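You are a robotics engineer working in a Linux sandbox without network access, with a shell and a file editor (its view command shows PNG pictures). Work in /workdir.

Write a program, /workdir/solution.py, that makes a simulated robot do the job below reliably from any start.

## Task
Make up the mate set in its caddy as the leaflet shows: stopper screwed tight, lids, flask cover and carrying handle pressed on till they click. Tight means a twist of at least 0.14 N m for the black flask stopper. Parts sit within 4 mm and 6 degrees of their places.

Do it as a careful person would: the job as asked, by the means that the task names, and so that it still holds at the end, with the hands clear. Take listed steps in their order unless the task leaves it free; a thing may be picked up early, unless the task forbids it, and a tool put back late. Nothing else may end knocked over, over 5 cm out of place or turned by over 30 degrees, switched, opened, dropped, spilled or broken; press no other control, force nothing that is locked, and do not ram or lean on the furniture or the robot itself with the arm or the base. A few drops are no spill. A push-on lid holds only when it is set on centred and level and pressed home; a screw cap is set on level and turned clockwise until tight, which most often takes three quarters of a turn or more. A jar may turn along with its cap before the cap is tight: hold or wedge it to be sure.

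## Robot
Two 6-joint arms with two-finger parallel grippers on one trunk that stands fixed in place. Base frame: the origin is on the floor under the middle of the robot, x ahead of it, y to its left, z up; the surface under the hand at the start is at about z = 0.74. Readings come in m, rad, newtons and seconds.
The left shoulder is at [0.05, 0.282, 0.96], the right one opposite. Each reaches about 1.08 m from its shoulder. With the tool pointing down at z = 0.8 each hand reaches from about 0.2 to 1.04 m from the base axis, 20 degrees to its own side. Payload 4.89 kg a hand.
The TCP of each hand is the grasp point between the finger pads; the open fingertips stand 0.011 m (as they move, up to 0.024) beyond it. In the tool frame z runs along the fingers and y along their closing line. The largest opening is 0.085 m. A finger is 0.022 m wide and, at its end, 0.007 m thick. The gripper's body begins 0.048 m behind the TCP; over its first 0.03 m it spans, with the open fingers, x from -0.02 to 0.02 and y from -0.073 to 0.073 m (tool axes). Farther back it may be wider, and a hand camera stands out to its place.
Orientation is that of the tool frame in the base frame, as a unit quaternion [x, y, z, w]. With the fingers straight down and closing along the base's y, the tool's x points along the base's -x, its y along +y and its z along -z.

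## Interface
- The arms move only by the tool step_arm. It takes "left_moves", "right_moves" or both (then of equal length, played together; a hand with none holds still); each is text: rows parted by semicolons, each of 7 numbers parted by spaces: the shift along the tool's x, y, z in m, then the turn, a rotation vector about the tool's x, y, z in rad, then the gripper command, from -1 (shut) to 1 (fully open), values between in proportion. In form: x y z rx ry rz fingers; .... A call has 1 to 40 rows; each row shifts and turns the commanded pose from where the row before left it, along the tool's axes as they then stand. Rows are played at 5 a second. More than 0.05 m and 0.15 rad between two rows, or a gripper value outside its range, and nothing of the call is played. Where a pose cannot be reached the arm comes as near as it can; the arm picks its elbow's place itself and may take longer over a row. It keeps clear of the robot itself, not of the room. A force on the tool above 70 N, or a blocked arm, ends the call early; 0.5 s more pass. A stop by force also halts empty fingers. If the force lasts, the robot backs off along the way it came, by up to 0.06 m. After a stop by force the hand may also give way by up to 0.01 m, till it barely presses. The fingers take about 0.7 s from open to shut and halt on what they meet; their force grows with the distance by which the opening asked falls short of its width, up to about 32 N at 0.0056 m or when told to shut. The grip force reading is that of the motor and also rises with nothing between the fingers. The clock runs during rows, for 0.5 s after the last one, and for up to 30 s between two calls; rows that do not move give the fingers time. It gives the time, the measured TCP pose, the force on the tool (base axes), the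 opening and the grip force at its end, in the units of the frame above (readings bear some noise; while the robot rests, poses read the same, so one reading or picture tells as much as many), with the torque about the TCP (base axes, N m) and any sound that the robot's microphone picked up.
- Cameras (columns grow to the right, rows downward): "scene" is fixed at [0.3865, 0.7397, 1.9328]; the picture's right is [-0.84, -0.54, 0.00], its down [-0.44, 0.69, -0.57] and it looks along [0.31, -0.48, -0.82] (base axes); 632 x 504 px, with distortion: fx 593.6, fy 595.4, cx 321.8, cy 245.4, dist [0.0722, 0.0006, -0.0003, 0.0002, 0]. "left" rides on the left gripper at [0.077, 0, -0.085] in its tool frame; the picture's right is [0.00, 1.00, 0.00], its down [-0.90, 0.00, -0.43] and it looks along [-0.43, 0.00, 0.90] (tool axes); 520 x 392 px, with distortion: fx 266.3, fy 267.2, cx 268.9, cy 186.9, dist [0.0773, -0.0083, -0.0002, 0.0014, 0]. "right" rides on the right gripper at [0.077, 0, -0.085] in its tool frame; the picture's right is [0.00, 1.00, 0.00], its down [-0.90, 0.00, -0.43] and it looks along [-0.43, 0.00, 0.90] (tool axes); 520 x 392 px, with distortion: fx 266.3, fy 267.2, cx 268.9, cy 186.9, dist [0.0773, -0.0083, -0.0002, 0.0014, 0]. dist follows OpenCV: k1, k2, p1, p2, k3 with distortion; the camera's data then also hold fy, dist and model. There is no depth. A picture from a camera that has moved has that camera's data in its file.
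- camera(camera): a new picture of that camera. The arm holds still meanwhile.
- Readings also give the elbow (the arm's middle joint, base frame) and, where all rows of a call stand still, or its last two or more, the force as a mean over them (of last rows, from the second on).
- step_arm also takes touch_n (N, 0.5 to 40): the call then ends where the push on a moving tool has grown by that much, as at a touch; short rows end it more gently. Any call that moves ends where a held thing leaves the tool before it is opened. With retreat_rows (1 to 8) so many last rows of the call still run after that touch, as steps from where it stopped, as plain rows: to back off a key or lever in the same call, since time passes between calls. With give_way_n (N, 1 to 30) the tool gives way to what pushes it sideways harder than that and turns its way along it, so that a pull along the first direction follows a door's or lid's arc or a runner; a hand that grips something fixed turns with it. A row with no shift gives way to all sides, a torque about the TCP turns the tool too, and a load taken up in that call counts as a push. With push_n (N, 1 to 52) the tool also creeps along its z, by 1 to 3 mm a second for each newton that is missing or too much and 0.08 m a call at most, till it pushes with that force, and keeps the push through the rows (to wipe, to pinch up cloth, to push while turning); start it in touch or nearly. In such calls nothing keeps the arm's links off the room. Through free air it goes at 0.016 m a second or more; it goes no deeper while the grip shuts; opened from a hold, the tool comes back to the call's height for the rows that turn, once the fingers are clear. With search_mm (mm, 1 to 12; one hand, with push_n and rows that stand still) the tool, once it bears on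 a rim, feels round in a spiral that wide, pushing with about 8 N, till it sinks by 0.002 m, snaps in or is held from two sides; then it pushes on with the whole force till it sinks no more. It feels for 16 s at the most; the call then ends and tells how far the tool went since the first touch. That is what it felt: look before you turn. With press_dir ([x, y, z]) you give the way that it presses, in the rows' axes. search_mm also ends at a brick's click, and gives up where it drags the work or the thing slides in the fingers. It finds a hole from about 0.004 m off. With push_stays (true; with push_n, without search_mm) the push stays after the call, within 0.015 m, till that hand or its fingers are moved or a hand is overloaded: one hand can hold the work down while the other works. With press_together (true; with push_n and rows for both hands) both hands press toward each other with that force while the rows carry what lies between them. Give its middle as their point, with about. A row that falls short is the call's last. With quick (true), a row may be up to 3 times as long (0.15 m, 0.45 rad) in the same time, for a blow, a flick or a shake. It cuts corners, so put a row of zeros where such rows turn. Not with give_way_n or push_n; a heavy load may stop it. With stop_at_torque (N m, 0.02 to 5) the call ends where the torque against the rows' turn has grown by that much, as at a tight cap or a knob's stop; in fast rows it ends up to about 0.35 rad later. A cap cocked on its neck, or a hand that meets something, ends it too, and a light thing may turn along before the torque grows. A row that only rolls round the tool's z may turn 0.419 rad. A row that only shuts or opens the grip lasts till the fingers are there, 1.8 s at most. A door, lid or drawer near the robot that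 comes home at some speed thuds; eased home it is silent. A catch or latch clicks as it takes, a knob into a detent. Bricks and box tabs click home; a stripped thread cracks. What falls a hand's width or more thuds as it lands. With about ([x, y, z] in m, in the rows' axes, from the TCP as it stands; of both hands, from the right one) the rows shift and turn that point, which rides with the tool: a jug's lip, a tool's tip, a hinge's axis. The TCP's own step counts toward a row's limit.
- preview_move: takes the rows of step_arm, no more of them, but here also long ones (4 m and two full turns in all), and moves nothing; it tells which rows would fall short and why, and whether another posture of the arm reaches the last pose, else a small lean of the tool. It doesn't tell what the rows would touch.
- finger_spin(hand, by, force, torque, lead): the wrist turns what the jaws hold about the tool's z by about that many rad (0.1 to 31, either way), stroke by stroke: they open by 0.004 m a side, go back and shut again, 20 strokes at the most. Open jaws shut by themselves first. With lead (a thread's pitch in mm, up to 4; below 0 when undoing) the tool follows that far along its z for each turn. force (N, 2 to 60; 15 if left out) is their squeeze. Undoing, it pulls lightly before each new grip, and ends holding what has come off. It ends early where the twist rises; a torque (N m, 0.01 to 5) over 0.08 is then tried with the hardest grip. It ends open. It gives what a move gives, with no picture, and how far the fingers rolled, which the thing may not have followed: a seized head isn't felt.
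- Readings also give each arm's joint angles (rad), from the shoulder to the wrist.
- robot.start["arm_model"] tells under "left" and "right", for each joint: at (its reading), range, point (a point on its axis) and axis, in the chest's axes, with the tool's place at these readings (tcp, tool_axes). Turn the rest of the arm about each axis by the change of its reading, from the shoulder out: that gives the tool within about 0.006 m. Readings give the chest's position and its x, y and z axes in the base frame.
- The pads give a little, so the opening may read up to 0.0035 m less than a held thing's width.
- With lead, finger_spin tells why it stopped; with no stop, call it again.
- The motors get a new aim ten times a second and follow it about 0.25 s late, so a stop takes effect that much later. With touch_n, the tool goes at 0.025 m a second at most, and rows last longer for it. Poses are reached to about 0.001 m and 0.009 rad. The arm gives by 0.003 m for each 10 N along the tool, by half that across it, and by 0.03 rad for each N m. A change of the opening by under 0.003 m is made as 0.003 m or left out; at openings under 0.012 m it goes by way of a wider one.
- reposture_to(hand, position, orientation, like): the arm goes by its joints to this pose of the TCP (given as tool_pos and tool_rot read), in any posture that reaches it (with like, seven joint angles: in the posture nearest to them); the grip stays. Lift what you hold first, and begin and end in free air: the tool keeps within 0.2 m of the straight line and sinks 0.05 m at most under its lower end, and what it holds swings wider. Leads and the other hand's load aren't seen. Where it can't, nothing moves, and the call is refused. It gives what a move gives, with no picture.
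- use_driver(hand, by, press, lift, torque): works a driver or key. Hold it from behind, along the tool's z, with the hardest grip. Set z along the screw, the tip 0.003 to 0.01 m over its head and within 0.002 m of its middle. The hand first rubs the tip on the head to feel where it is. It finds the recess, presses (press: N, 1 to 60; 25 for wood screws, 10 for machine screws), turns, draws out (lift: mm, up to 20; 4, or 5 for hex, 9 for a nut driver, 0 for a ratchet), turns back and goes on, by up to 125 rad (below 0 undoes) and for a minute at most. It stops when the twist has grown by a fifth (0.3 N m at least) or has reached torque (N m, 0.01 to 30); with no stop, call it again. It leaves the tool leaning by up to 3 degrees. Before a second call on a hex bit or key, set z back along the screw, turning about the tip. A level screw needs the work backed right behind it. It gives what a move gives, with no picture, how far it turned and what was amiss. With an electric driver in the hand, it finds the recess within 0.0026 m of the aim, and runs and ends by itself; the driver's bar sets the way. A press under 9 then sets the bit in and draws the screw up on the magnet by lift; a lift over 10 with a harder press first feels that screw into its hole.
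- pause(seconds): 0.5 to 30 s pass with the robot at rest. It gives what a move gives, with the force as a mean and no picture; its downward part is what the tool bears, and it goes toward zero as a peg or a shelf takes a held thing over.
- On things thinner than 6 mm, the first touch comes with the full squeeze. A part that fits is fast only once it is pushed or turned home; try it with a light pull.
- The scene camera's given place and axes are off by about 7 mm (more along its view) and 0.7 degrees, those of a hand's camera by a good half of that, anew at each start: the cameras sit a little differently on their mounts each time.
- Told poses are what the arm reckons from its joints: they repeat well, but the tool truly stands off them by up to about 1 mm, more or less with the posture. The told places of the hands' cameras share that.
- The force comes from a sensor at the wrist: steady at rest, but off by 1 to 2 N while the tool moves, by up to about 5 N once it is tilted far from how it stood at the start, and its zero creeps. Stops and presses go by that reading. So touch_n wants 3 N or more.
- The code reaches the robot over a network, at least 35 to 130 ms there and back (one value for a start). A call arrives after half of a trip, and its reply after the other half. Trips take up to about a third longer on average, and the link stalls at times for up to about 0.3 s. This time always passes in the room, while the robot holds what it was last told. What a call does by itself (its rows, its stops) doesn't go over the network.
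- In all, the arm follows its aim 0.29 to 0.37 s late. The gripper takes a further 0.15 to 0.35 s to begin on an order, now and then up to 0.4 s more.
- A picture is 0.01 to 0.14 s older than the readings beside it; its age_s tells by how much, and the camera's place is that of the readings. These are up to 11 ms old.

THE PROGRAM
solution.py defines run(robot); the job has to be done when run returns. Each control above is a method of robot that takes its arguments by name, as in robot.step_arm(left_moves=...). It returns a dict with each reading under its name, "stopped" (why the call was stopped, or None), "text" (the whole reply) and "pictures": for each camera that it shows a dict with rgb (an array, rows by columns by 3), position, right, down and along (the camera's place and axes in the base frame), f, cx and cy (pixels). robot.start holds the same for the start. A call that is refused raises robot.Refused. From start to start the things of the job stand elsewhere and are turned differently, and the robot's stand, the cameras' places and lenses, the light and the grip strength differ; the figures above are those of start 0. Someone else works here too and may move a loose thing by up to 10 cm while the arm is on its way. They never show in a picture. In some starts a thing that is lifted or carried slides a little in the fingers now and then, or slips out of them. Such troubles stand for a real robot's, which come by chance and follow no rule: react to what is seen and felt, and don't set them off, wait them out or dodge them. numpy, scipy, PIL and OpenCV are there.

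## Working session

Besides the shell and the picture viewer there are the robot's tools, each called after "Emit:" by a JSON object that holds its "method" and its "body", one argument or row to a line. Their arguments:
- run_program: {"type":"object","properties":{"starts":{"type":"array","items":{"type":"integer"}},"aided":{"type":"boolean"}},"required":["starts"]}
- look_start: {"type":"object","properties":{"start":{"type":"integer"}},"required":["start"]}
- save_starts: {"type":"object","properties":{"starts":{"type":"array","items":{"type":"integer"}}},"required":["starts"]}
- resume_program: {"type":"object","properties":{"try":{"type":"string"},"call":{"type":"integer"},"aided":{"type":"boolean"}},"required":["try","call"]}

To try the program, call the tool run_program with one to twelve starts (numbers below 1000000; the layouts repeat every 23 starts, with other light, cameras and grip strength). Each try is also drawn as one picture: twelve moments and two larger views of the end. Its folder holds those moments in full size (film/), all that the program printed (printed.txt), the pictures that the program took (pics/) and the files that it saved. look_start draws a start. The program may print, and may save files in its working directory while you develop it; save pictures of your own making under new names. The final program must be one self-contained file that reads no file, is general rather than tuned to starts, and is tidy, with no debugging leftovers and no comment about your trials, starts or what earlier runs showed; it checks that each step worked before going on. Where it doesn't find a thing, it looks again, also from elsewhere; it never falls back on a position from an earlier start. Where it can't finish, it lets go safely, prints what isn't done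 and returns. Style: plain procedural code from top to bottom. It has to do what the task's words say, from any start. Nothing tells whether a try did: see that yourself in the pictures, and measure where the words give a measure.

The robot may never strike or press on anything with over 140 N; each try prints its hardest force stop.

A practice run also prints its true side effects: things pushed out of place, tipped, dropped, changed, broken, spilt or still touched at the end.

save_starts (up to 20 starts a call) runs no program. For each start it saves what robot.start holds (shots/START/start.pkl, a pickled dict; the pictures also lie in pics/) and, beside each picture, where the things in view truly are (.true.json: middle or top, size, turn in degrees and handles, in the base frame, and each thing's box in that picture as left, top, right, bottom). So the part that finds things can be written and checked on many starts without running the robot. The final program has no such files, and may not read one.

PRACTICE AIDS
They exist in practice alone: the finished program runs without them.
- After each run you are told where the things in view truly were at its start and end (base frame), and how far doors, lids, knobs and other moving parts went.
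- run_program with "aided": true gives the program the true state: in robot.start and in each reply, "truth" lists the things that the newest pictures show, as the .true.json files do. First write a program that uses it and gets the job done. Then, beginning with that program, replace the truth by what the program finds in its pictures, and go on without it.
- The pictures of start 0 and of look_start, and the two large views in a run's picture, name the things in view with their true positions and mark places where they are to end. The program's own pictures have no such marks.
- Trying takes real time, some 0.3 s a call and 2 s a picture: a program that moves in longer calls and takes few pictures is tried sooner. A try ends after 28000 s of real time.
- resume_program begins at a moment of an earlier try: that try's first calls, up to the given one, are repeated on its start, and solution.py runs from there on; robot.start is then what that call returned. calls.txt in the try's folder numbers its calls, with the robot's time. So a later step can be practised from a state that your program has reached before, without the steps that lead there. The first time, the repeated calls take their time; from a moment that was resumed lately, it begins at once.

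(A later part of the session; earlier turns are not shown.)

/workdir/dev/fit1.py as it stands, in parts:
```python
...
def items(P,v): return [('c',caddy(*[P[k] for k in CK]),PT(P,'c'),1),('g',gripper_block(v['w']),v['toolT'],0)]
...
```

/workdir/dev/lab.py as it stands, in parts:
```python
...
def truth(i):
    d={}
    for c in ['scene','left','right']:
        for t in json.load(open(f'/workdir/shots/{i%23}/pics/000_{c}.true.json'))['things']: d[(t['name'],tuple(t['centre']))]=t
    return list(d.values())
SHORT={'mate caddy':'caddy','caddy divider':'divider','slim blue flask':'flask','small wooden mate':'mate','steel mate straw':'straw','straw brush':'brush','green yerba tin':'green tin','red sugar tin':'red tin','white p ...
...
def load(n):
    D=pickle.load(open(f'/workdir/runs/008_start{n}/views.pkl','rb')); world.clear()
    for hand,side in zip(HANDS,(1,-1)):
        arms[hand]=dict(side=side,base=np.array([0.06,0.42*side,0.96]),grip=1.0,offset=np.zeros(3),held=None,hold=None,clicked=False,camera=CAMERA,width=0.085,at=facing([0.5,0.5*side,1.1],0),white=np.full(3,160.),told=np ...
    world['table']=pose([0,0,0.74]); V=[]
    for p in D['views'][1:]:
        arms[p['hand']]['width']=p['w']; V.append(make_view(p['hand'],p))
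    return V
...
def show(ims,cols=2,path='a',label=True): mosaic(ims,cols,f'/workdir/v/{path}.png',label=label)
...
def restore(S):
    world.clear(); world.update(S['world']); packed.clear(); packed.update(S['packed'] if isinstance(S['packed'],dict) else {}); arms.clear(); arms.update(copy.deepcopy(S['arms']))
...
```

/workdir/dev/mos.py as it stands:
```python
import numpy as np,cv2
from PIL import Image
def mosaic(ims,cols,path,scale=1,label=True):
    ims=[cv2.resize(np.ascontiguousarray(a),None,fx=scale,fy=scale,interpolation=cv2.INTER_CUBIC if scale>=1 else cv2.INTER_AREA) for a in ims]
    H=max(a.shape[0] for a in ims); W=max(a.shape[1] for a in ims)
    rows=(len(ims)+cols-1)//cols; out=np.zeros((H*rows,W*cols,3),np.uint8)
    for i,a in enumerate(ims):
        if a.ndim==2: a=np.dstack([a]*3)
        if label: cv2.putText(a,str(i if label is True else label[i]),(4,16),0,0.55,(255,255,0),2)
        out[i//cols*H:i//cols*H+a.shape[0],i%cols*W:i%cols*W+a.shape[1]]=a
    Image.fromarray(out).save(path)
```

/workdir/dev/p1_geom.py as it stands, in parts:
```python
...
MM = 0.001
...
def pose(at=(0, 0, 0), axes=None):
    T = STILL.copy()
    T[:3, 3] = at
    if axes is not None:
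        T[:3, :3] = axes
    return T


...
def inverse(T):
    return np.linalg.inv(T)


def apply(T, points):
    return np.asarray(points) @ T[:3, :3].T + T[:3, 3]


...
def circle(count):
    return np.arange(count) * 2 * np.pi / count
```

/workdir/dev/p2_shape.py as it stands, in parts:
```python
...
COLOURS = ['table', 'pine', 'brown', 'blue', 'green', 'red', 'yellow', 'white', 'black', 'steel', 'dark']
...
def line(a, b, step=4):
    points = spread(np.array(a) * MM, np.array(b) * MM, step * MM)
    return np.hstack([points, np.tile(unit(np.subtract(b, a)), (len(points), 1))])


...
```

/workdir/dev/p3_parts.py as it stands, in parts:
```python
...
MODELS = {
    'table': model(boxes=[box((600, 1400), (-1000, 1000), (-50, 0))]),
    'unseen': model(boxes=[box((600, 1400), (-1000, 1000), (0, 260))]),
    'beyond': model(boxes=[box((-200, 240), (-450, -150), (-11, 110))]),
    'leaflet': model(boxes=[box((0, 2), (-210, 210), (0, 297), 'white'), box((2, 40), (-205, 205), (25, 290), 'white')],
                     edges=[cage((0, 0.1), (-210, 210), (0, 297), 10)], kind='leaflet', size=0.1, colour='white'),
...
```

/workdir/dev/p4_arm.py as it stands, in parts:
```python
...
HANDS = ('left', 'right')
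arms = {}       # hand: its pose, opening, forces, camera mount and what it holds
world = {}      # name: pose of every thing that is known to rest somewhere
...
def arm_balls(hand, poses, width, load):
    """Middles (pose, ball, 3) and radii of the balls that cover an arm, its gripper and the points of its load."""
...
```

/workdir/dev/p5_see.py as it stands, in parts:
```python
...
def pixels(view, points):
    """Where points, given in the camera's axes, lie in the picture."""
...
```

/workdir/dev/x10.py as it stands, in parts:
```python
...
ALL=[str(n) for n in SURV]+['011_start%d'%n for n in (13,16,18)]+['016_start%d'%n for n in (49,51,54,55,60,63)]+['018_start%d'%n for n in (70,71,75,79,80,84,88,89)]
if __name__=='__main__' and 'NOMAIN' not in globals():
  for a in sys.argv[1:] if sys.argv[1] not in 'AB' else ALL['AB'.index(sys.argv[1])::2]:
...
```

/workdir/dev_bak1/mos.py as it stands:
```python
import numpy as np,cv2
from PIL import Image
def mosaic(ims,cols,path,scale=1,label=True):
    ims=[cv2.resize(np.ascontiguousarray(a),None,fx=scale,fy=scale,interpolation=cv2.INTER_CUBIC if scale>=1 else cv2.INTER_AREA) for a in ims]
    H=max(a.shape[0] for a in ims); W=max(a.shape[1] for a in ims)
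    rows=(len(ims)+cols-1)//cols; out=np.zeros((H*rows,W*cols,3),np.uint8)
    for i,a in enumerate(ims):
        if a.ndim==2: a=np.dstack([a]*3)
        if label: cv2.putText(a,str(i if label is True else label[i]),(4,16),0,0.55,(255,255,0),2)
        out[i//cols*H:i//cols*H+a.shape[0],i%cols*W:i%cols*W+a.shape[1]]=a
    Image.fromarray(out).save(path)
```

```bash
cd /workdir/dev; cat p7_track.py; cat x11.py x26.py lab.py build.py sub.py st.py
```

```text
# ---------------------------------------------------------------- keeping track of the room

SURVEYS = [   # for the left hand: x, y, yaw, lean and opening
    [(0.72, 0.33, 0, 0, 0.085), (0.84, 0.33, 0, 0.2, 0.085), (0.80, 0.42, 1.4, 0, 0.06), (0.78, 0.30, -1.57, 0, 0.03),
     (0.72, 0.05, -1.3, 0.1, 0.085), (0.78, 0.20, 2.4, 0, 0.085)],
    [(0.62, 0.45, 0.5, 0, 0.085), (0.80, 0.55, 0.5, 0.2, 0.085), (0.88, 0.40, -0.5, 0.3, 0.06), (0.88, 0.15, 0.6, 0.2, 0.03),
     (0.80, 0.05, -0.3, 0.2, 0.085), (0.64, 0.10, 0, 0, 0.085), (0.70, 0.30, -2.2, 0, 0.085)]]
RACKS = {'divider 1': ('left board', 10, -75), 'divider 2': ('left board', 55, -75), 'divider 3': ('left board', 100, -75),
         'straw': ('left board', 110, 20), 'brush': ('left board', 110, 80), 'handle': ('right board', 0, -100)}
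FIXTURES = ('left board', 'right board', 'leaflet')
LOOSE = ('caddy', 'handle', *DIVIDERS, 'straw', 'brush', 'flask', 'mate', 'green tin', 'red tin', 'green lid', 'red lid',
         'stopper', *POURERS, 'cover')
RESTING = np.array([0.006, 0.006, 0.0005, 0.02, 0.02, 0.05])
STANDING = np.array([0.006, 0.006, 0.0003, 0.002, 0.002, 0.05])
GRIPPED = np.array([0.004, 0.0002, 0.002, 0.003, 0.06, 0.003])
NEAR, FAR = (3, 2, 2), (12, 8, 5, 3, 2)     # how many pixels off an edge is looked for, round by round

packed = {}     # name: what it is packed on, and its place there


def look(robot, hand):
    """Takes a picture with a hand's camera, whose place also tells the tool's pose more finely than the readings."""
    arm = arms[hand]
    view = arm['view'] = make_view(hand, robot.camera(camera=hand)['pictures'][hand])
    arm['offset'] = 0.7 * arm['offset'] + 0.3 * (view['tool'][:3, 3] - arm['told'][:3, 3])
    arm['at'] = view['tool']
    return view


def park(robot, hand):
    """Takes a hand out of the other's way; with a load it stays over the table."""
    goal = facing([0.72 if arms[hand]['held'] else 0.5, 0.5 * arms[hand]['side'], 1.1], 0)
    while arms[hand]['held'] and goal[2, 3] < 1.25 and clearance(hand, goal[None], arms[hand]['width'], load_of(hand))[0] < 0.02:
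        goal[2, 3] += 0.03
    if np.linalg.norm(arms[hand]['at'][:3, 3] - goal[:3, 3]) > 0.02:
        travel(robot, hand, goal)


def survey(robot, number):
    """Pictures of the whole table from each hand that is free."""
    views = []
    for hand in HANDS:
        if not arms[hand]['held']:
            park(robot, other(hand))
            for x, y, yaw, lean, width in SURVEYS[number % 2]:
                goal = facing([x, 0.06 + y * arms[hand]['side'], 1.09], yaw * arms[hand]['side'], lean)
                if clearance(hand, goal[None], WIDEST)[0] > 0.01:
                    arms[hand]['grip'] = 2 * width / WIDEST - 1
                    travel(robot, hand, goal)
                    views.append(look(robot, hand))
    return views


def calibrate(views):
    """Corrects the camera mounts and the poses of all things together."""
    poses = {name: levelled(name, T) if name in LOOSE else T for name, T in world.items() if name in LOOSE + FIXTURES[:2]}
    priors = {name: (T, STILL, play_of(name, T)) for name, T in poses.items()}
    world.update(fit(views, priors, (5, 3, 2, 2), HANDS))


def play_of(name, T):
    """How far a thing that rests at that pose may be off."""
    return STANDING if name in packed or abs(T[2, 2]) > 1 - 1e-9 or abs(T[2, 2]) < 1e-9 else RESTING


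def levelled(name, T):
    """The pose, made exact if the thing is packed or seems to stand or lie on level ground."""
    m = MODELS[name]
    if name in packed:
        seat = world[packed[name][0]] @ packed[name][1]
        return pose(np.r_[T[:2, 3], seat[2, 3]], seat[:3, :3]) if m['kind'] == 'round' else seat
    up = unit(T[2, :3] * (np.abs(T[2, :3]) > 0.12))
    level = T @ pose(m['centre']) @ swing(up, T[2, :3]) @ pose(-m['centre'])
    points = apply(level, m['hull'])
    under = ground(points[points[:, 2] < points[:, 2].min() + 0.006])
    gap = points[:, 2].min() - under[0]
    return pose(-Z * gap) @ level if abs(up[2]) in (0, 1) and np.ptp(under) == 0 and abs(gap) < 0.006 else T


def usual_poses(name):
    """Where a thing would be in its rack, and in its seat."""
    places = [(RACKS[name][0], (*RACKS[name][1:], 0))] if name in RACKS else []
    places += [STEPS[name][:2]] if name in STEPS and fastened else []
    return [world[host] @ pose(np.array(at) * MM) for host, at in places if host in world]


def missing():
    return [name for name in FIXTURES + LOOSE if name not in world and name not in [arm['held'] for arm in arms.values()]]


def find_missing(views, names):
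    for name in missing():
        if name in names and search(name, views, usual_poses(name)) and name in LOOSE:
            world[name] = levelled(name, world[name])
        if name == 'right board' and name in world:
            world['beyond'] = world[name]


def learn_room(robot):
    """The first survey: finds the cameras' mounts and everything on the table."""
    world['table'] = world['unseen'] = pose(Z * 0.74)
    for hand in HANDS:
        glide(robot, hand, raised(hand, arms[hand]['at'], 1.09))
    views = []
    for number in range(2):
        views += survey(robot, number)
        for hand in HANDS if number == 0 else ():
            find_mount(hand, [view for view in views if view['hand'] == hand][1:4])
        unseen = world.pop('unseen')
        for names in (FIXTURES + ('caddy',), FIXTURES + LOOSE):
            find_missing(views, names)
            calibrate(views)
        dev_report(views)  # DEV
        if not missing():
            return
        world['unseen'] = unseen
    del world['unseen']


def move_in_mind(name, T):
    """Notes a new pose of a thing, and with the caddy that of everything in it."""
    change = T @ inverse(world[name])
    for moved in [name] + (list(packed) if name == 'caddy' else []):
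        world[moved] = change @ world[moved]


def fitted(name, views, T, axes, play, spans):
    """The verdict on the pose near T that the views show, with that pose."""
    T = fit(views, {name: (T, axes, play)}, spans)[name]
    verdict = judge(views, name, T)
    return dict(verdict, pose=T, merit=verdict['edges'] + verdict['weakest'])


def borne_out(verdict):
    """Enough for a thing that is expected at that very place, even in shade."""
    return verdict['count'] > 12 and verdict['edges'] > 0.4 and verdict['edges'] + verdict['colour'] > 0.88


def confirm(name, views):
    """Corrects a thing's pose from the views; tells whether it is still there. A far fit must beat a near one clearly."""
    T = levelled(name, world[name])
    near, far = (fitted(name, views, T, STILL, play_of(name, T), spans) for spans in (NEAR, FAR))
    best = far if far['merit'] > near['merit'] + 0.15 else near
    dev_verdict('far' if best is far else 'near', name, T, best['pose'], best)  # DEV
    if borne_out(best):
        move_in_mind(name, best['pose'])
    return borne_out(best)


def expect(name, views):
    if not confirm(name, views):
        raise Trouble('the %s is not where it should be' % name)


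def confirm_load(hand, view):
    """Corrects the pose of the held thing in the fingers, in which it may have slid or swung."""
    arm, tool = arms[hand], view['tool']
    name = arm['held']
    trials = [fitted(name, [view], tool @ pose(Z * slide * MM) @ arm['hold'], tool, GRIPPED, spans)
              for slide, spans in ((0, NEAR), (0, FAR), (3, NEAR), (6, NEAR), (9, NEAR), (12, FAR))]
    changes = [difference(tool, trial['pose'] @ inverse(arm['hold'])) for trial in trials]
    best = trials[np.argmax([trial['merit'] - np.abs(change) @ [50, 0, 5, 0, 1, 0] for trial, change in zip(trials, changes)])]
    dev_verdict('load', name, tool @ arm['hold'], best['pose'], best, tool)  # DEV
    dev_held(hand, best['pose'])  # DEV
    if not borne_out(best):
        raise Trouble('the %s does not sit in the fingers as it was taken' % name)
    arm['hold'], view['loads'][name] = inverse(tool) @ best['pose'], best['pose']


def look_again(robot, number):
    """A new survey after a mishap: what is no longer where it was is looked for."""
    views = survey(robot, number)
    for name in [name for name in LOOSE if name in world]:
        near = best_views(views, apply(world[name], MODELS[name]['centre']), 3)
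        if name in packed:
            verdict = judge(near, name, world[name])
            dev_verdict('packed', name, world[name], world[name], verdict)  # DEV
            if verdict['count'] > 40 and verdict['edges'] < 0.25 and verdict['colour'] < 0.4:
                del packed[name], world[name]
        elif near and not confirm(name, near):
            before = {gone: world.pop(gone) for gone in [name] + (list(packed) if name == 'caddy' else [])}
            if name == 'caddy':
                now = world[name] if search(name, views) else before[name]
                world.update(before)
                move_in_mind(name, now)
    find_missing(views, FIXTURES + LOOSE)
    dev_report(views)  # DEV


def inspect(robot, name):
    """Looks closely at a thing from three sides, to tell how it stands or lies."""
    m, T = MODELS[name], world[name]
    middle = apply(T, m['centre'])
    hand = min(HANDS, key=lambda hand: np.linalg.norm(arms[hand]['base'] - middle))
    park(robot, other(hand))
    set_fingers(robot, hand, WIDEST)
    tools = np.array([facing(middle, yaw, lean) @ pose(-Z * (0.09 + m['reach'])) for yaw in circle(12) for lean in (0, 0.35, 0.7)])
    tools = tools[clearance(hand, tools, WIDEST) > 0.025]
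    others = {known: U for known, U in world.items() if known != name}
    shares = np.array([in_sight(taken_from(arms[hand]['view'], U), apply(T, m['hull'][::4]), others).mean() for U in tools])
    eyes, views = (tools @ CAMERA)[:, :3, 3], []
    merits = shares ** 3 * (eyes[:, 2] - middle[2])
    for _ in range(min(3, len(tools))):
        k = merits.argmax()
        travel(robot, hand, tools[k])
        views.append(look(robot, hand))
        merits = merits * np.minimum(np.linalg.norm(eyes - eyes[k], axis=1), 0.2)
    poses = [T] + rough_poses(name, views, apply(T, patch_of(m).mean(0)))[:6] if views else []
    if not adopt_best(name, findings(name, views, poses, (9, 6, 3, 2, 2))):
        del world[name]
        raise Trouble('the %s is not where it should be' % name)
    world[name] = levelled(name, world[name])
    dev_verdict('inspect', name, T, world[name], judge(views, name, world[name]))  # DEV
    dev_rest(name)  # DEV
exec(open('/workdir/dev/lab.py').read())
V=os.environ.get('V')
def state_of(a):
    if '_' in a:
        d=glob.glob(f'/workdir/runs/{a}/')[0]; f=min(glob.glob(d+'state_*.pkl'),key=lambda f:int(f.split('_')[-1][:-4])); return pickle.load(open(f,'rb'))
    return pickle.load(open(f'/tmp/s{a}.pkl','rb'))
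class Fake(Exception): pass
for a in sys.argv[1:]:
    restore(state_of(a)); fastened.clear()
    for h in HANDS: arms[h]['at']=facing([0.5,0.5*arms[h]['side'],1.1],0)
    t00=time.time(); P=caddy_places(); L=[]; S=[]
    def inspect(*a): pass
    def take(robot,p):
        if V: dev_plan(p)
        S.append('%s%s%.0f/w%.0f/r%.0f'%(p['hand'][0],'' if p['name']==name else '['+p['name']+']',np.degrees(angle(p['grip'][:3,2],-Z)),p['width']*1000,min(p['room'])*1000)); DEV['p']=p
    def set_down(robot,h,g): world[DEV['p']['name']]=DEV['p']['leave']
    name='caddy'
    p=plan_move('caddy',world['caddy'],P[:5],20)
    if not p: L.append('caddy NOPLAN')
    world['caddy']=p['goal'] if p else P[0]; C=world['caddy']
    for name in STEPS:
        S.clear()
        if name not in world: S.append('missing')
        else:
            try: fetch(None,name,0)
            except Trouble: S.append('NOPLAN')
        s=' '.join(S)
        if len(S)>1 or not s[1:].startswith('0/') or min(DEV['p']['room'])<0.002 or 'w6/' in s: L.append(name+' '+s)
        world[name]=seat_of(name); packed[name]=(STEPS[name][0],pose(np.array(STEPS[name][1])*MM))
        if name=='stopper':
            try:
                h,T,st=plan_screwing(); L.append('screw %s z%.0f az%.0f n%d'%(h[0],T[2,3]*1000,np.degrees(np.arctan2(T[1,2],T[0,2])),len(st)))
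            except Trouble: L.append('screw NOPLAN')
    print(a,'%.0fs'%(time.time()-t00),len(P),C[:2,3]*1000,'y%.0f'%np.degrees(heading(C)),'; '.join(L),flush=True)
# why is there no grip?  x26.py n:name
exec(open('/workdir/dev/lab.py').read())
for arg in sys.argv[1:]:
    n,name=arg.split(':'); name=name.replace('-',' '); restore(pickle.load(open(f'/tmp/s{n}.pkl','rb')))
    for h in HANDS: arms[h]['at']=facing([0.5,0.5*arms[h]['side'],1.1],0)
    world['caddy']=caddy_places()[0]
    for k in STEPS:
        if k==name: break
        world[k]=seat_of(k)
    T=world[name]; hull=apply(T,MODELS[name]['hull'])
    gaps={k:round(distance(MODELS[k],apply(inverse(U),hull)).min()*1000) for k,U in world.items() if k!=name}
    print(arg,apply(T,MODELS[name]['centre'])*1000,'axis',T[:3,2]*100,{k:g for k,g in gaps.items() if g<60})
    res=[]
    for G,w,cost in grips_for(name,150):
        for h in HANDS:
            tools=np.array([T@turn(Z*a) for a in circle(72)])@G; tools=tools[reaches(h,tools)&reaches(h,tools@pose(-Z*0.04))]
            if not len(tools): continue
            others={k:U for k,U in world.items() if k!=name}
            c=np.minimum(clearance(h,tools,w,None,others),clearance(h,tools,min(w+0.007,0.085),None,others)); k=c.argmax(); t=tools[k]
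            if c[k]<-0.05: continue
            who=min(others,key=lambda o:clearance(h,t[None],min(w+0.007,0.085),None,{o:others[o]})[0])
            res.append((c[k],'%s pitch%.0f w%.0f h%.0f lean%.0f room%.1f %s lift%d back%d plan%.1f'%(h,np.degrees(angle(G[:3,2],-Z)),w*1000,G[2,3]*1000,np.degrees(angle(t[:3,2],-Z)),c[k]*1000,who,reaches(h,pose(Z*LIFT)@t),reaches(h,t@pose(-Z*STANDOFF)),best_stance(h,name,T,G,w)[1]*1000)))
    for _,s in sorted(res,reverse=True)[:4]: print('   ',s)
# dev helpers: load the sources and saved surveys
import pickle,sys,time,glob,json
sys.path.insert(0,'/workdir/dev'); sys.path.insert(0,'/workdir')
for f in sorted(glob.glob('/workdir/dev/p[0-9]_*.py')): exec(compile(open(f).read(),f,'exec'))
exec(open('/workdir/dev/devtail.py').read())
from mos import mosaic
import os
def truth(i):
    d={}
    for c in ['scene','left','right']:
        for t in json.load(open(f'/workdir/shots/{i%23}/pics/000_{c}.true.json'))['things']: d[(t['name'],tuple(t['centre']))]=t
    return list(d.values())
SHORT={'mate caddy':'caddy','caddy divider':'divider','slim blue flask':'flask','small wooden mate':'mate','steel mate straw':'straw','straw brush':'brush','green yerba tin':'green tin','red sugar tin':'red tin','white pourer':'pourer','black flask stopper':'stopper','steel flask cover':'cover','green tin lid':'green lid','red tin lid':'red lid'}
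SURV=[23,24,25,27,29,30,33,34,35,43,44,45]
def load(n):
    D=pickle.load(open(f'/workdir/runs/008_start{n}/views.pkl','rb')); world.clear()
    for hand,side in zip(HANDS,(1,-1)):
        arms[hand]=dict(side=side,base=np.array([0.06,0.42*side,0.96]),grip=1.0,offset=np.zeros(3),held=None,hold=None,clicked=False,camera=CAMERA,width=0.085,at=facing([0.5,0.5*side,1.1],0),white=np.full(3,160.),told=np.eye(4))
    world['table']=pose([0,0,0.74]); V=[]
    for p in D['views'][1:]:
        arms[p['hand']]['width']=p['w']; V.append(make_view(p['hand'],p))
    return V
def overlay(v,things=None,scale=2,crop=None,pads=True):
    im=cv2.resize(np.clip(v['image'],0,255).astype(np.uint8),None,fx=scale,fy=scale,interpolation=cv2.INTER_CUBIC)
    al={**world,**v['loads'],**(things or {})}; S=[]
    for name,T in (things or al).items():
        if 'kind' in MODELS[name]: S.append(edge_marks(v,MODELS[name],T,al)[1])
    if pads: S.append(edge_marks(v,pads_model(v['width']),v['tool'],None)[1])
    S=np.vstack(S)
    for u in S: cv2.circle(im,tuple(np.round(((u+0.5)*scale-0.5)*16).astype(int)),11,(0,255,255),-1,cv2.LINE_AA,4)
    if crop=='auto' and len(S):
        a=np.maximum(S.min(0)-12,0)*scale; b=(S.max(0)+12)*scale; im=im[int(a[1]):int(b[1]),int(a[0]):int(b[0])]
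    elif crop and crop!='auto': im=im[int(crop[1]*scale):int(crop[3]*scale),int(crop[0]*scale):int(crop[2]*scale)]
    return im
def show(ims,cols=2,path='a',label=True): mosaic(ims,cols,f'/workdir/v/{path}.png',label=label)
np.set_printoptions(precision=1,suppress=True,linewidth=170)

def dec(p): return dict(p,rgb=cv2.imdecode(p['rgb'],1))
def tape(run):
    f=open(glob.glob(f'/workdir/runs/{run}*/tape.pkl')[0],'rb'); out={}
    while True:
        try: e=pickle.load(f)
        except Exception: return out
        out[e[0]]=e
def restore(S):
    world.clear(); world.update(S['world']); packed.clear(); packed.update(S['packed'] if isinstance(S['packed'],dict) else {}); arms.clear(); arms.update(copy.deepcopy(S['arms']))
def view_at(tp,k,after=False):
    """the view of call k, with the state just before it (or that at the next picture)"""
    _,_,kw,r,S=tp[k]; restore(S); h=kw['camera']; v=make_view(h,dec(r['pictures'][h])); arms[h]['view']=v; arms[h]['at']=v['tool']
    return v
# build.py dev [resume_state [entry_file]] | final
import sys,glob,re
src=''.join(open(f).read() for f in sorted(glob.glob('/workdir/dev/p[0-9]*_*.py')))
if sys.argv[1]=='final':
    src=''.join(l for l in src.splitlines(True) if not l.rstrip().endswith('# DEV'))
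else:
    src+=open('/workdir/dev/devtail.py').read()+'\nRESUME = %r\nENTRY = finish\n'%(sys.argv[2] if len(sys.argv)>2 else None)
    if len(sys.argv)>3: src+=open(sys.argv[3]).read()
compile(src,'solution.py','exec')
open('/workdir/solution.py','w').write(src); print(len(src.splitlines()),'lines')
def sub(f,a,b):
    s=open('/workdir/dev/'+f).read(); assert s.count(a)==1,(f,a,s.count(a)); open('/workdir/dev/'+f,'w').write(s.replace(a,b))
def redef(f,name,text):
    """replaces the top-level function of that name"""
    import re
    s=open('/workdir/dev/'+f).read(); m=re.search(r'^def %s\(.*?(?=^\S|\Z)'%name,s,re.S|re.M); assert m,name
    tail='\n\n' if m.end()<len(s) else ''
    open('/workdir/dev/'+f,'w').write(s[:m.start()]+(text.strip('\n')+'\n'+tail if text else '')+s[m.end():])
# st.py run call : writes /tmp/state.pkl = state at the last picture up to that call (grips from the tape)
exec(open('/workdir/dev/lab.py').read())
tp=tape(sys.argv[1]); n=int(sys.argv[2]); S=[e[4] for k,e in tp.items() if k<=n and e[4]][-1]; S['calls']=n
for k,e in tp.items():
    for h in HANDS:
        if k<=n and h+'_moves' in e[2]: S['arms'][h]['grip']=float(e[2][h+'_moves'].split()[-1])
pickle.dump(S,open('/workdir/dev/state.pkl','wb'))
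```

```bash
cd /workdir/dev; export OMP_NUM_THREADS=1 OPENBLAS_NUM_THREADS=1; ls /tmp/s*.pkl | tr '\n' ' '; mkdir -p /workdir/dev/surveys; cp /tmp/s[0-9]*.pkl /workdir/dev/surveys/; cat > x27.py <<'EOF'
# top view of saved surveys: x27.py n n n
exec(open('/workdir/dev/lab.py').read())
RGB=dict(table=(200,200,200),pine=(215,185,130),brown=(120,70,30),blue=(40,70,160),green=(30,130,50),red=(200,30,30),yellow=(230,200,0),white=(255,255,255),black=(0,0,0),steel=(130,130,150),dark=(50,40,30))
def top(extra=()):
    im=np.full((520,760,3),170,np.uint8)
    def px(p): return (int(400-p[1]*600),int((1.25-p[0])*600))
    pts=[]
    for n,T in world.items():
        m=MODELS[n]
        if n=='table': continue
        P=apply(T,m['skin']); pts+=[(p[2],px(p),RGB[COLOURS[c]] if n!='beyond' else (150,150,190)) for p,c in zip(P,m['colours'])]
        pts+=[(p[2]+0.001,px(p),(60,60,60),0) for p in apply(T,m['edges'][:,:3])]
    for z,u,c,*r in sorted(pts,key=lambda a:a[0]): cv2.circle(im,u,r[0] if r else 3,c,-1)
    for h in HANDS:
        for R in (0.92,1.0,1.08): cv2.circle(im,px(arms[h]['base']),int(R*600),(90,90,90),1)
    for h,T,w in extra:
        m,r=arm_balls(h,T[None],w,None)
        for p,s in zip(m[0],r): cv2.circle(im,px(p),int(s*600),(0,200,255),1)
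    return im
if __name__=='__main__':
    ims=[]
    for n in sys.argv[1:]:
        restore(pickle.load(open(f'/tmp/s{n}.pkl','rb'))); im=top(); cv2.putText(im,n,(10,500),0,0.8,(0,0,0),2); ims.append(im)
    show(ims,2,label=False)
EOF
python x27.py 71 51 80 27 60 89
```

```text
/tmp/s13.pkl /tmp/s16.pkl /tmp/s18.pkl /tmp/s23.pkl /tmp/s24.pkl /tmp/s25.pkl /tmp/s27.pkl /tmp/s29.pkl /tmp/s30.pkl /tmp/s33.pkl /tmp/s34.pkl /tmp/s35.pkl /tmp/s43.pkl /tmp/s44.pkl /tmp/s45.pkl /tmp/s49.pkl /tmp/s51.pkl /tmp/s54.pkl /tmp/s55.pkl /tmp/s60.pkl /tmp/s63.pkl /tmp/s70.pkl /tmp/s71.pkl /tmp/s75.pkl /tmp/s79.pkl /tmp/s80.pkl /tmp/s84.pkl /tmp/s88.pkl /tmp/s89.pkl 
```

View /workdir/v/a.png

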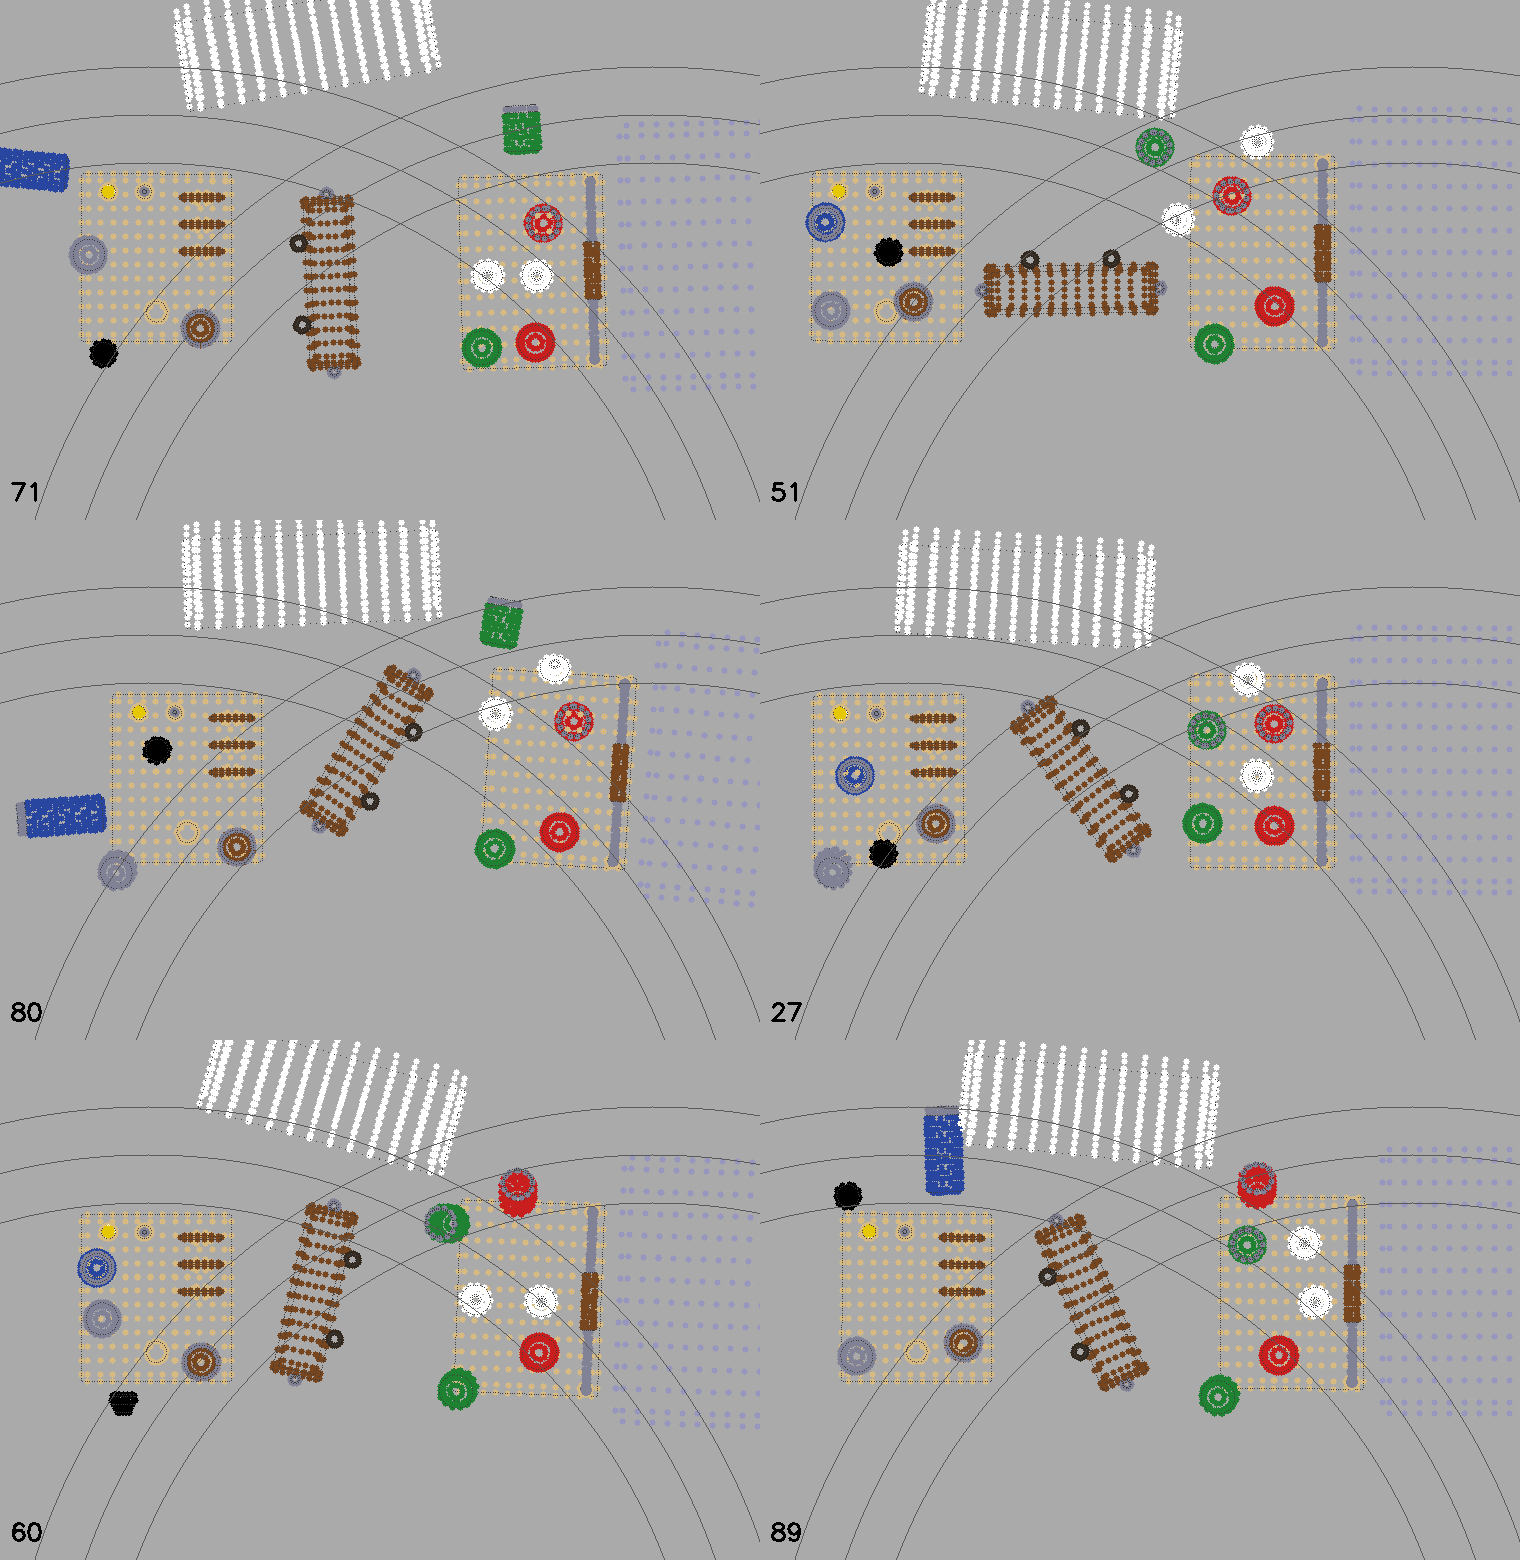

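```bash
cd /workdir/dev; export OMP_NUM_THREADS=1 OPENBLAS_NUM_THREADS=1; cat > /tmp/a.py <<'EOF'
exec(open('/workdir/dev/lab.py').read())
ims=[cv2.imread(f'/workdir/shots/{n}/pics/000_scene.png')[:,:,::-1] for n in (2,11,5,20)]
show(ims,2,label=False)
known=set(SHORT)
for n in range(23):
    print(n,[(t['name'][:14],[round(v*1000) for v in t['centre']],[round(v*1000) for v in t['size']],t['yaw']) for t in truth(n) if t['name'] not in known][:6])
EOF
python /tmp/a.py | cut -c1-520; python x26.py 71:green-tin 80:green-tin 51:pourer-1 51:pourer-2 60:red-tin 89:flask
```

```text
0 []
1 []
2 []
3 []
4 []
5 []
6 []
7 []
8 []
9 []
10 []
11 []
12 []
13 []
14 []
15 []
16 []
17 []
18 []
19 []
20 []
21 []
22 []
71:green-tin [1036.1 -203.1  767.5] axis [99.8  5.8  0. ] {'table': 0, 'right board': 41}
    right pitch130 w55 h50 lean40 room-6.0 beyond lift1 back1 plan-1000.0
    right pitch130 w55 h32 lean51 room-9.1 handle lift1 back1 plan-1000.0
    right pitch130 w55 h32 lean51 room-9.1 handle lift1 back1 plan-1000.0
    right pitch130 w55 h50 lean51 room-9.6 handle lift1 back1 plan-1000.0
80:green-tin [1080.5 -169.4  767.5] axis [ 98.5 -17.2   0. ] {'table': 0, 'right board': 39, 'pourer 2': 54}
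    right pitch140 w55 h31 lean50 room-0.4 handle lift1 back1 plan-1000.0
    right pitch150 w55 h29 lean60 room-6.9 right board lift1 back1 plan-1000.0
    right pitch120 w55 h34 lean41 room-8.7 beyond lift1 back1 plan-1000.0
    right pitch120 w55 h34 lean41 room-8.7 beyond lift1 back1 plan-1000.0
51:pourer-1 [1012.8 -162.2  753.2] axis [  0.  -0. 100.] {'table': 0, 'right board': -1}
    right pitch60 w18 h33 lean60 room-0.4 caddy lift1 back1 plan-1000.0
    right pitch50 w18 h31 lean50 room-2.1 handle lift1 back1 plan-1000.0
    right pitch50 w18 h36 lean50 room-3.2 handle lift1 back1 plan-1000.0
    right pitch50 w18 h36 lean50 room-3.2 handle lift1 back1 plan-1000.0
51:pourer-2 [883.5 -29.5 757.3] axis [-3.  25.4 96.7] {'table': -1, 'right board': -1}
    right pitch20 w18 h39 lean5 room17.4 table lift1 back1 plan4.0
    right pitch20 w18 h39 lean5 room17.4 table lift1 back1 plan4.0
    left pitch10 w18 h39 lean5 room16.1 table lift0 back0 plan4.8
    left pitch10 w18 h39 lean5 room16.1 table lift0 back0 plan4.8
60:red-tin [ 997.5 -196.2  785.3] axis [39.5 -0.8 91.9] {'table': 0, 'right board': 0}
    right pitch70 w55 h44 lean54 room24.6 table lift1 back1 plan12.0
    right pitch70 w55 h65 lean53 room21.6 handle lift1 back1 plan12.0
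    right pitch70 w55 h65 lean53 room21.6 handle lift1 back1 plan12.0
    right pitch70 w55 h58 lean53 room17.9 handle lift1 back1 plan12.0
89:flask [1067.7  360.3  767.5] axis [99.9  3.5  0. ] {'table': 0, 'left board': 36, 'leaflet': -1}
    left pitch120 w55 h81 lean36 room-0.5 leaflet lift1 back1 plan-1000.0
    left pitch130 w55 h80 lean41 room-1.6 leaflet lift1 back1 plan-1000.0
    left pitch120 w55 h93 lean45 room-2.0 table lift1 back1 plan-1000.0
    left pitch130 w55 h80 lean46 room-4.1 leaflet lift1 back1 plan-1000.0
```

View /workdir/v/a.png

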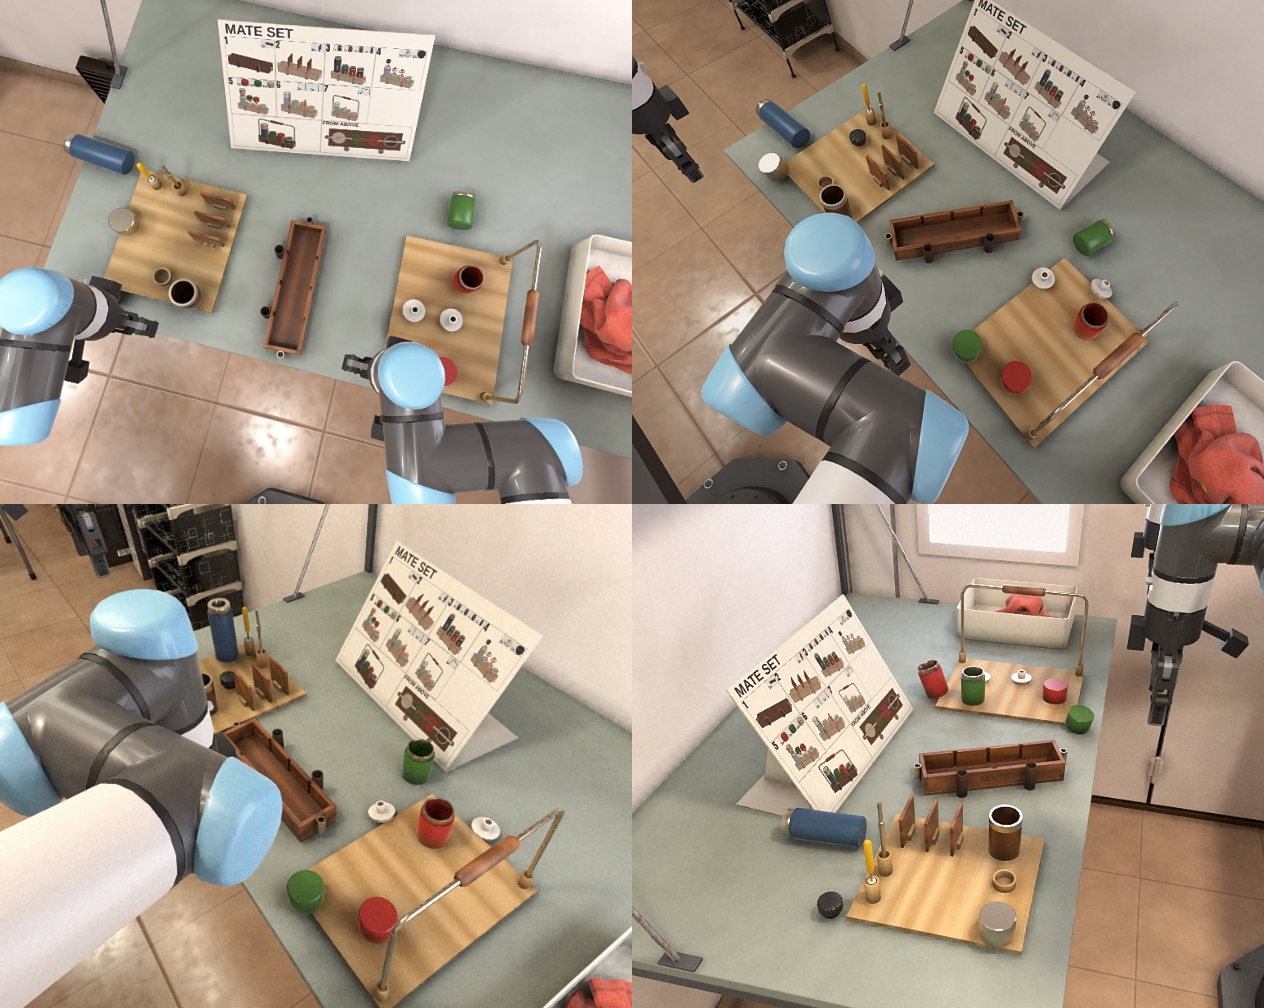

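```bash
cd /workdir/dev; export OMP_NUM_THREADS=1 OPENBLAS_NUM_THREADS=1; cat > /tmp/a.py <<'EOF'
exec(open('/workdir/dev/lab.py').read())
# orthophotos of the scene camera at rim height
ims=[]
L=dict(zip(range(23),[23,70,71,49,27,51,75,30,54,55,79,80,35,13,60,84,16,63,18,88,89,44,45]))
for n in range(23):
    c=json.load(open(f'/workdir/shots/{n}/pics/000_scene.json')); im=cv2.imread(f'/workdir/shots/{n}/pics/000_scene.png')[:,:,::-1]
    view=dict(focus=np.array([c['f'],c.get('fy',c['f'])]),middle=np.array([c['cx'],c['cy']]),bend=c['dist'])
    C=pose(c['position'],np.column_stack([c['right'],c['down'],c['along']]))
    ys,xs=np.meshgrid(np.arange(-0.2,-0.7,-0.002),np.arange(1.15,0.55,-0.002))
    P=np.stack([xs,ys,0*xs+0.85],-1); u=pixels(view,apply(inverse(C),P)).astype(np.float32)
    o=cv2.remap(im,u,None,cv2.INTER_LINEAR)
    for y in (-0.3,-0.4,-0.5,-0.6): cv2.line(o,(int((-0.2-y)/0.002),0),(int((-0.2-y)/0.002),12),(0,0,255),1)
    S=pickle.load(open(f'/tmp/s{L[n]}.pkl','rb')); B=S['world']['right board']
    q=apply(B,np.array([[-200,-150,0],[240,-150,0]])*MM); cv2.line(o,*[(int((-0.2-p[1])/0.002),int((1.15-p[0])/0.002)) for p in q],(0,255,0),1)
    ims.append(o)
show(ims,6)
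EOF
python /tmp/a.py
```

```text
(no output)
```

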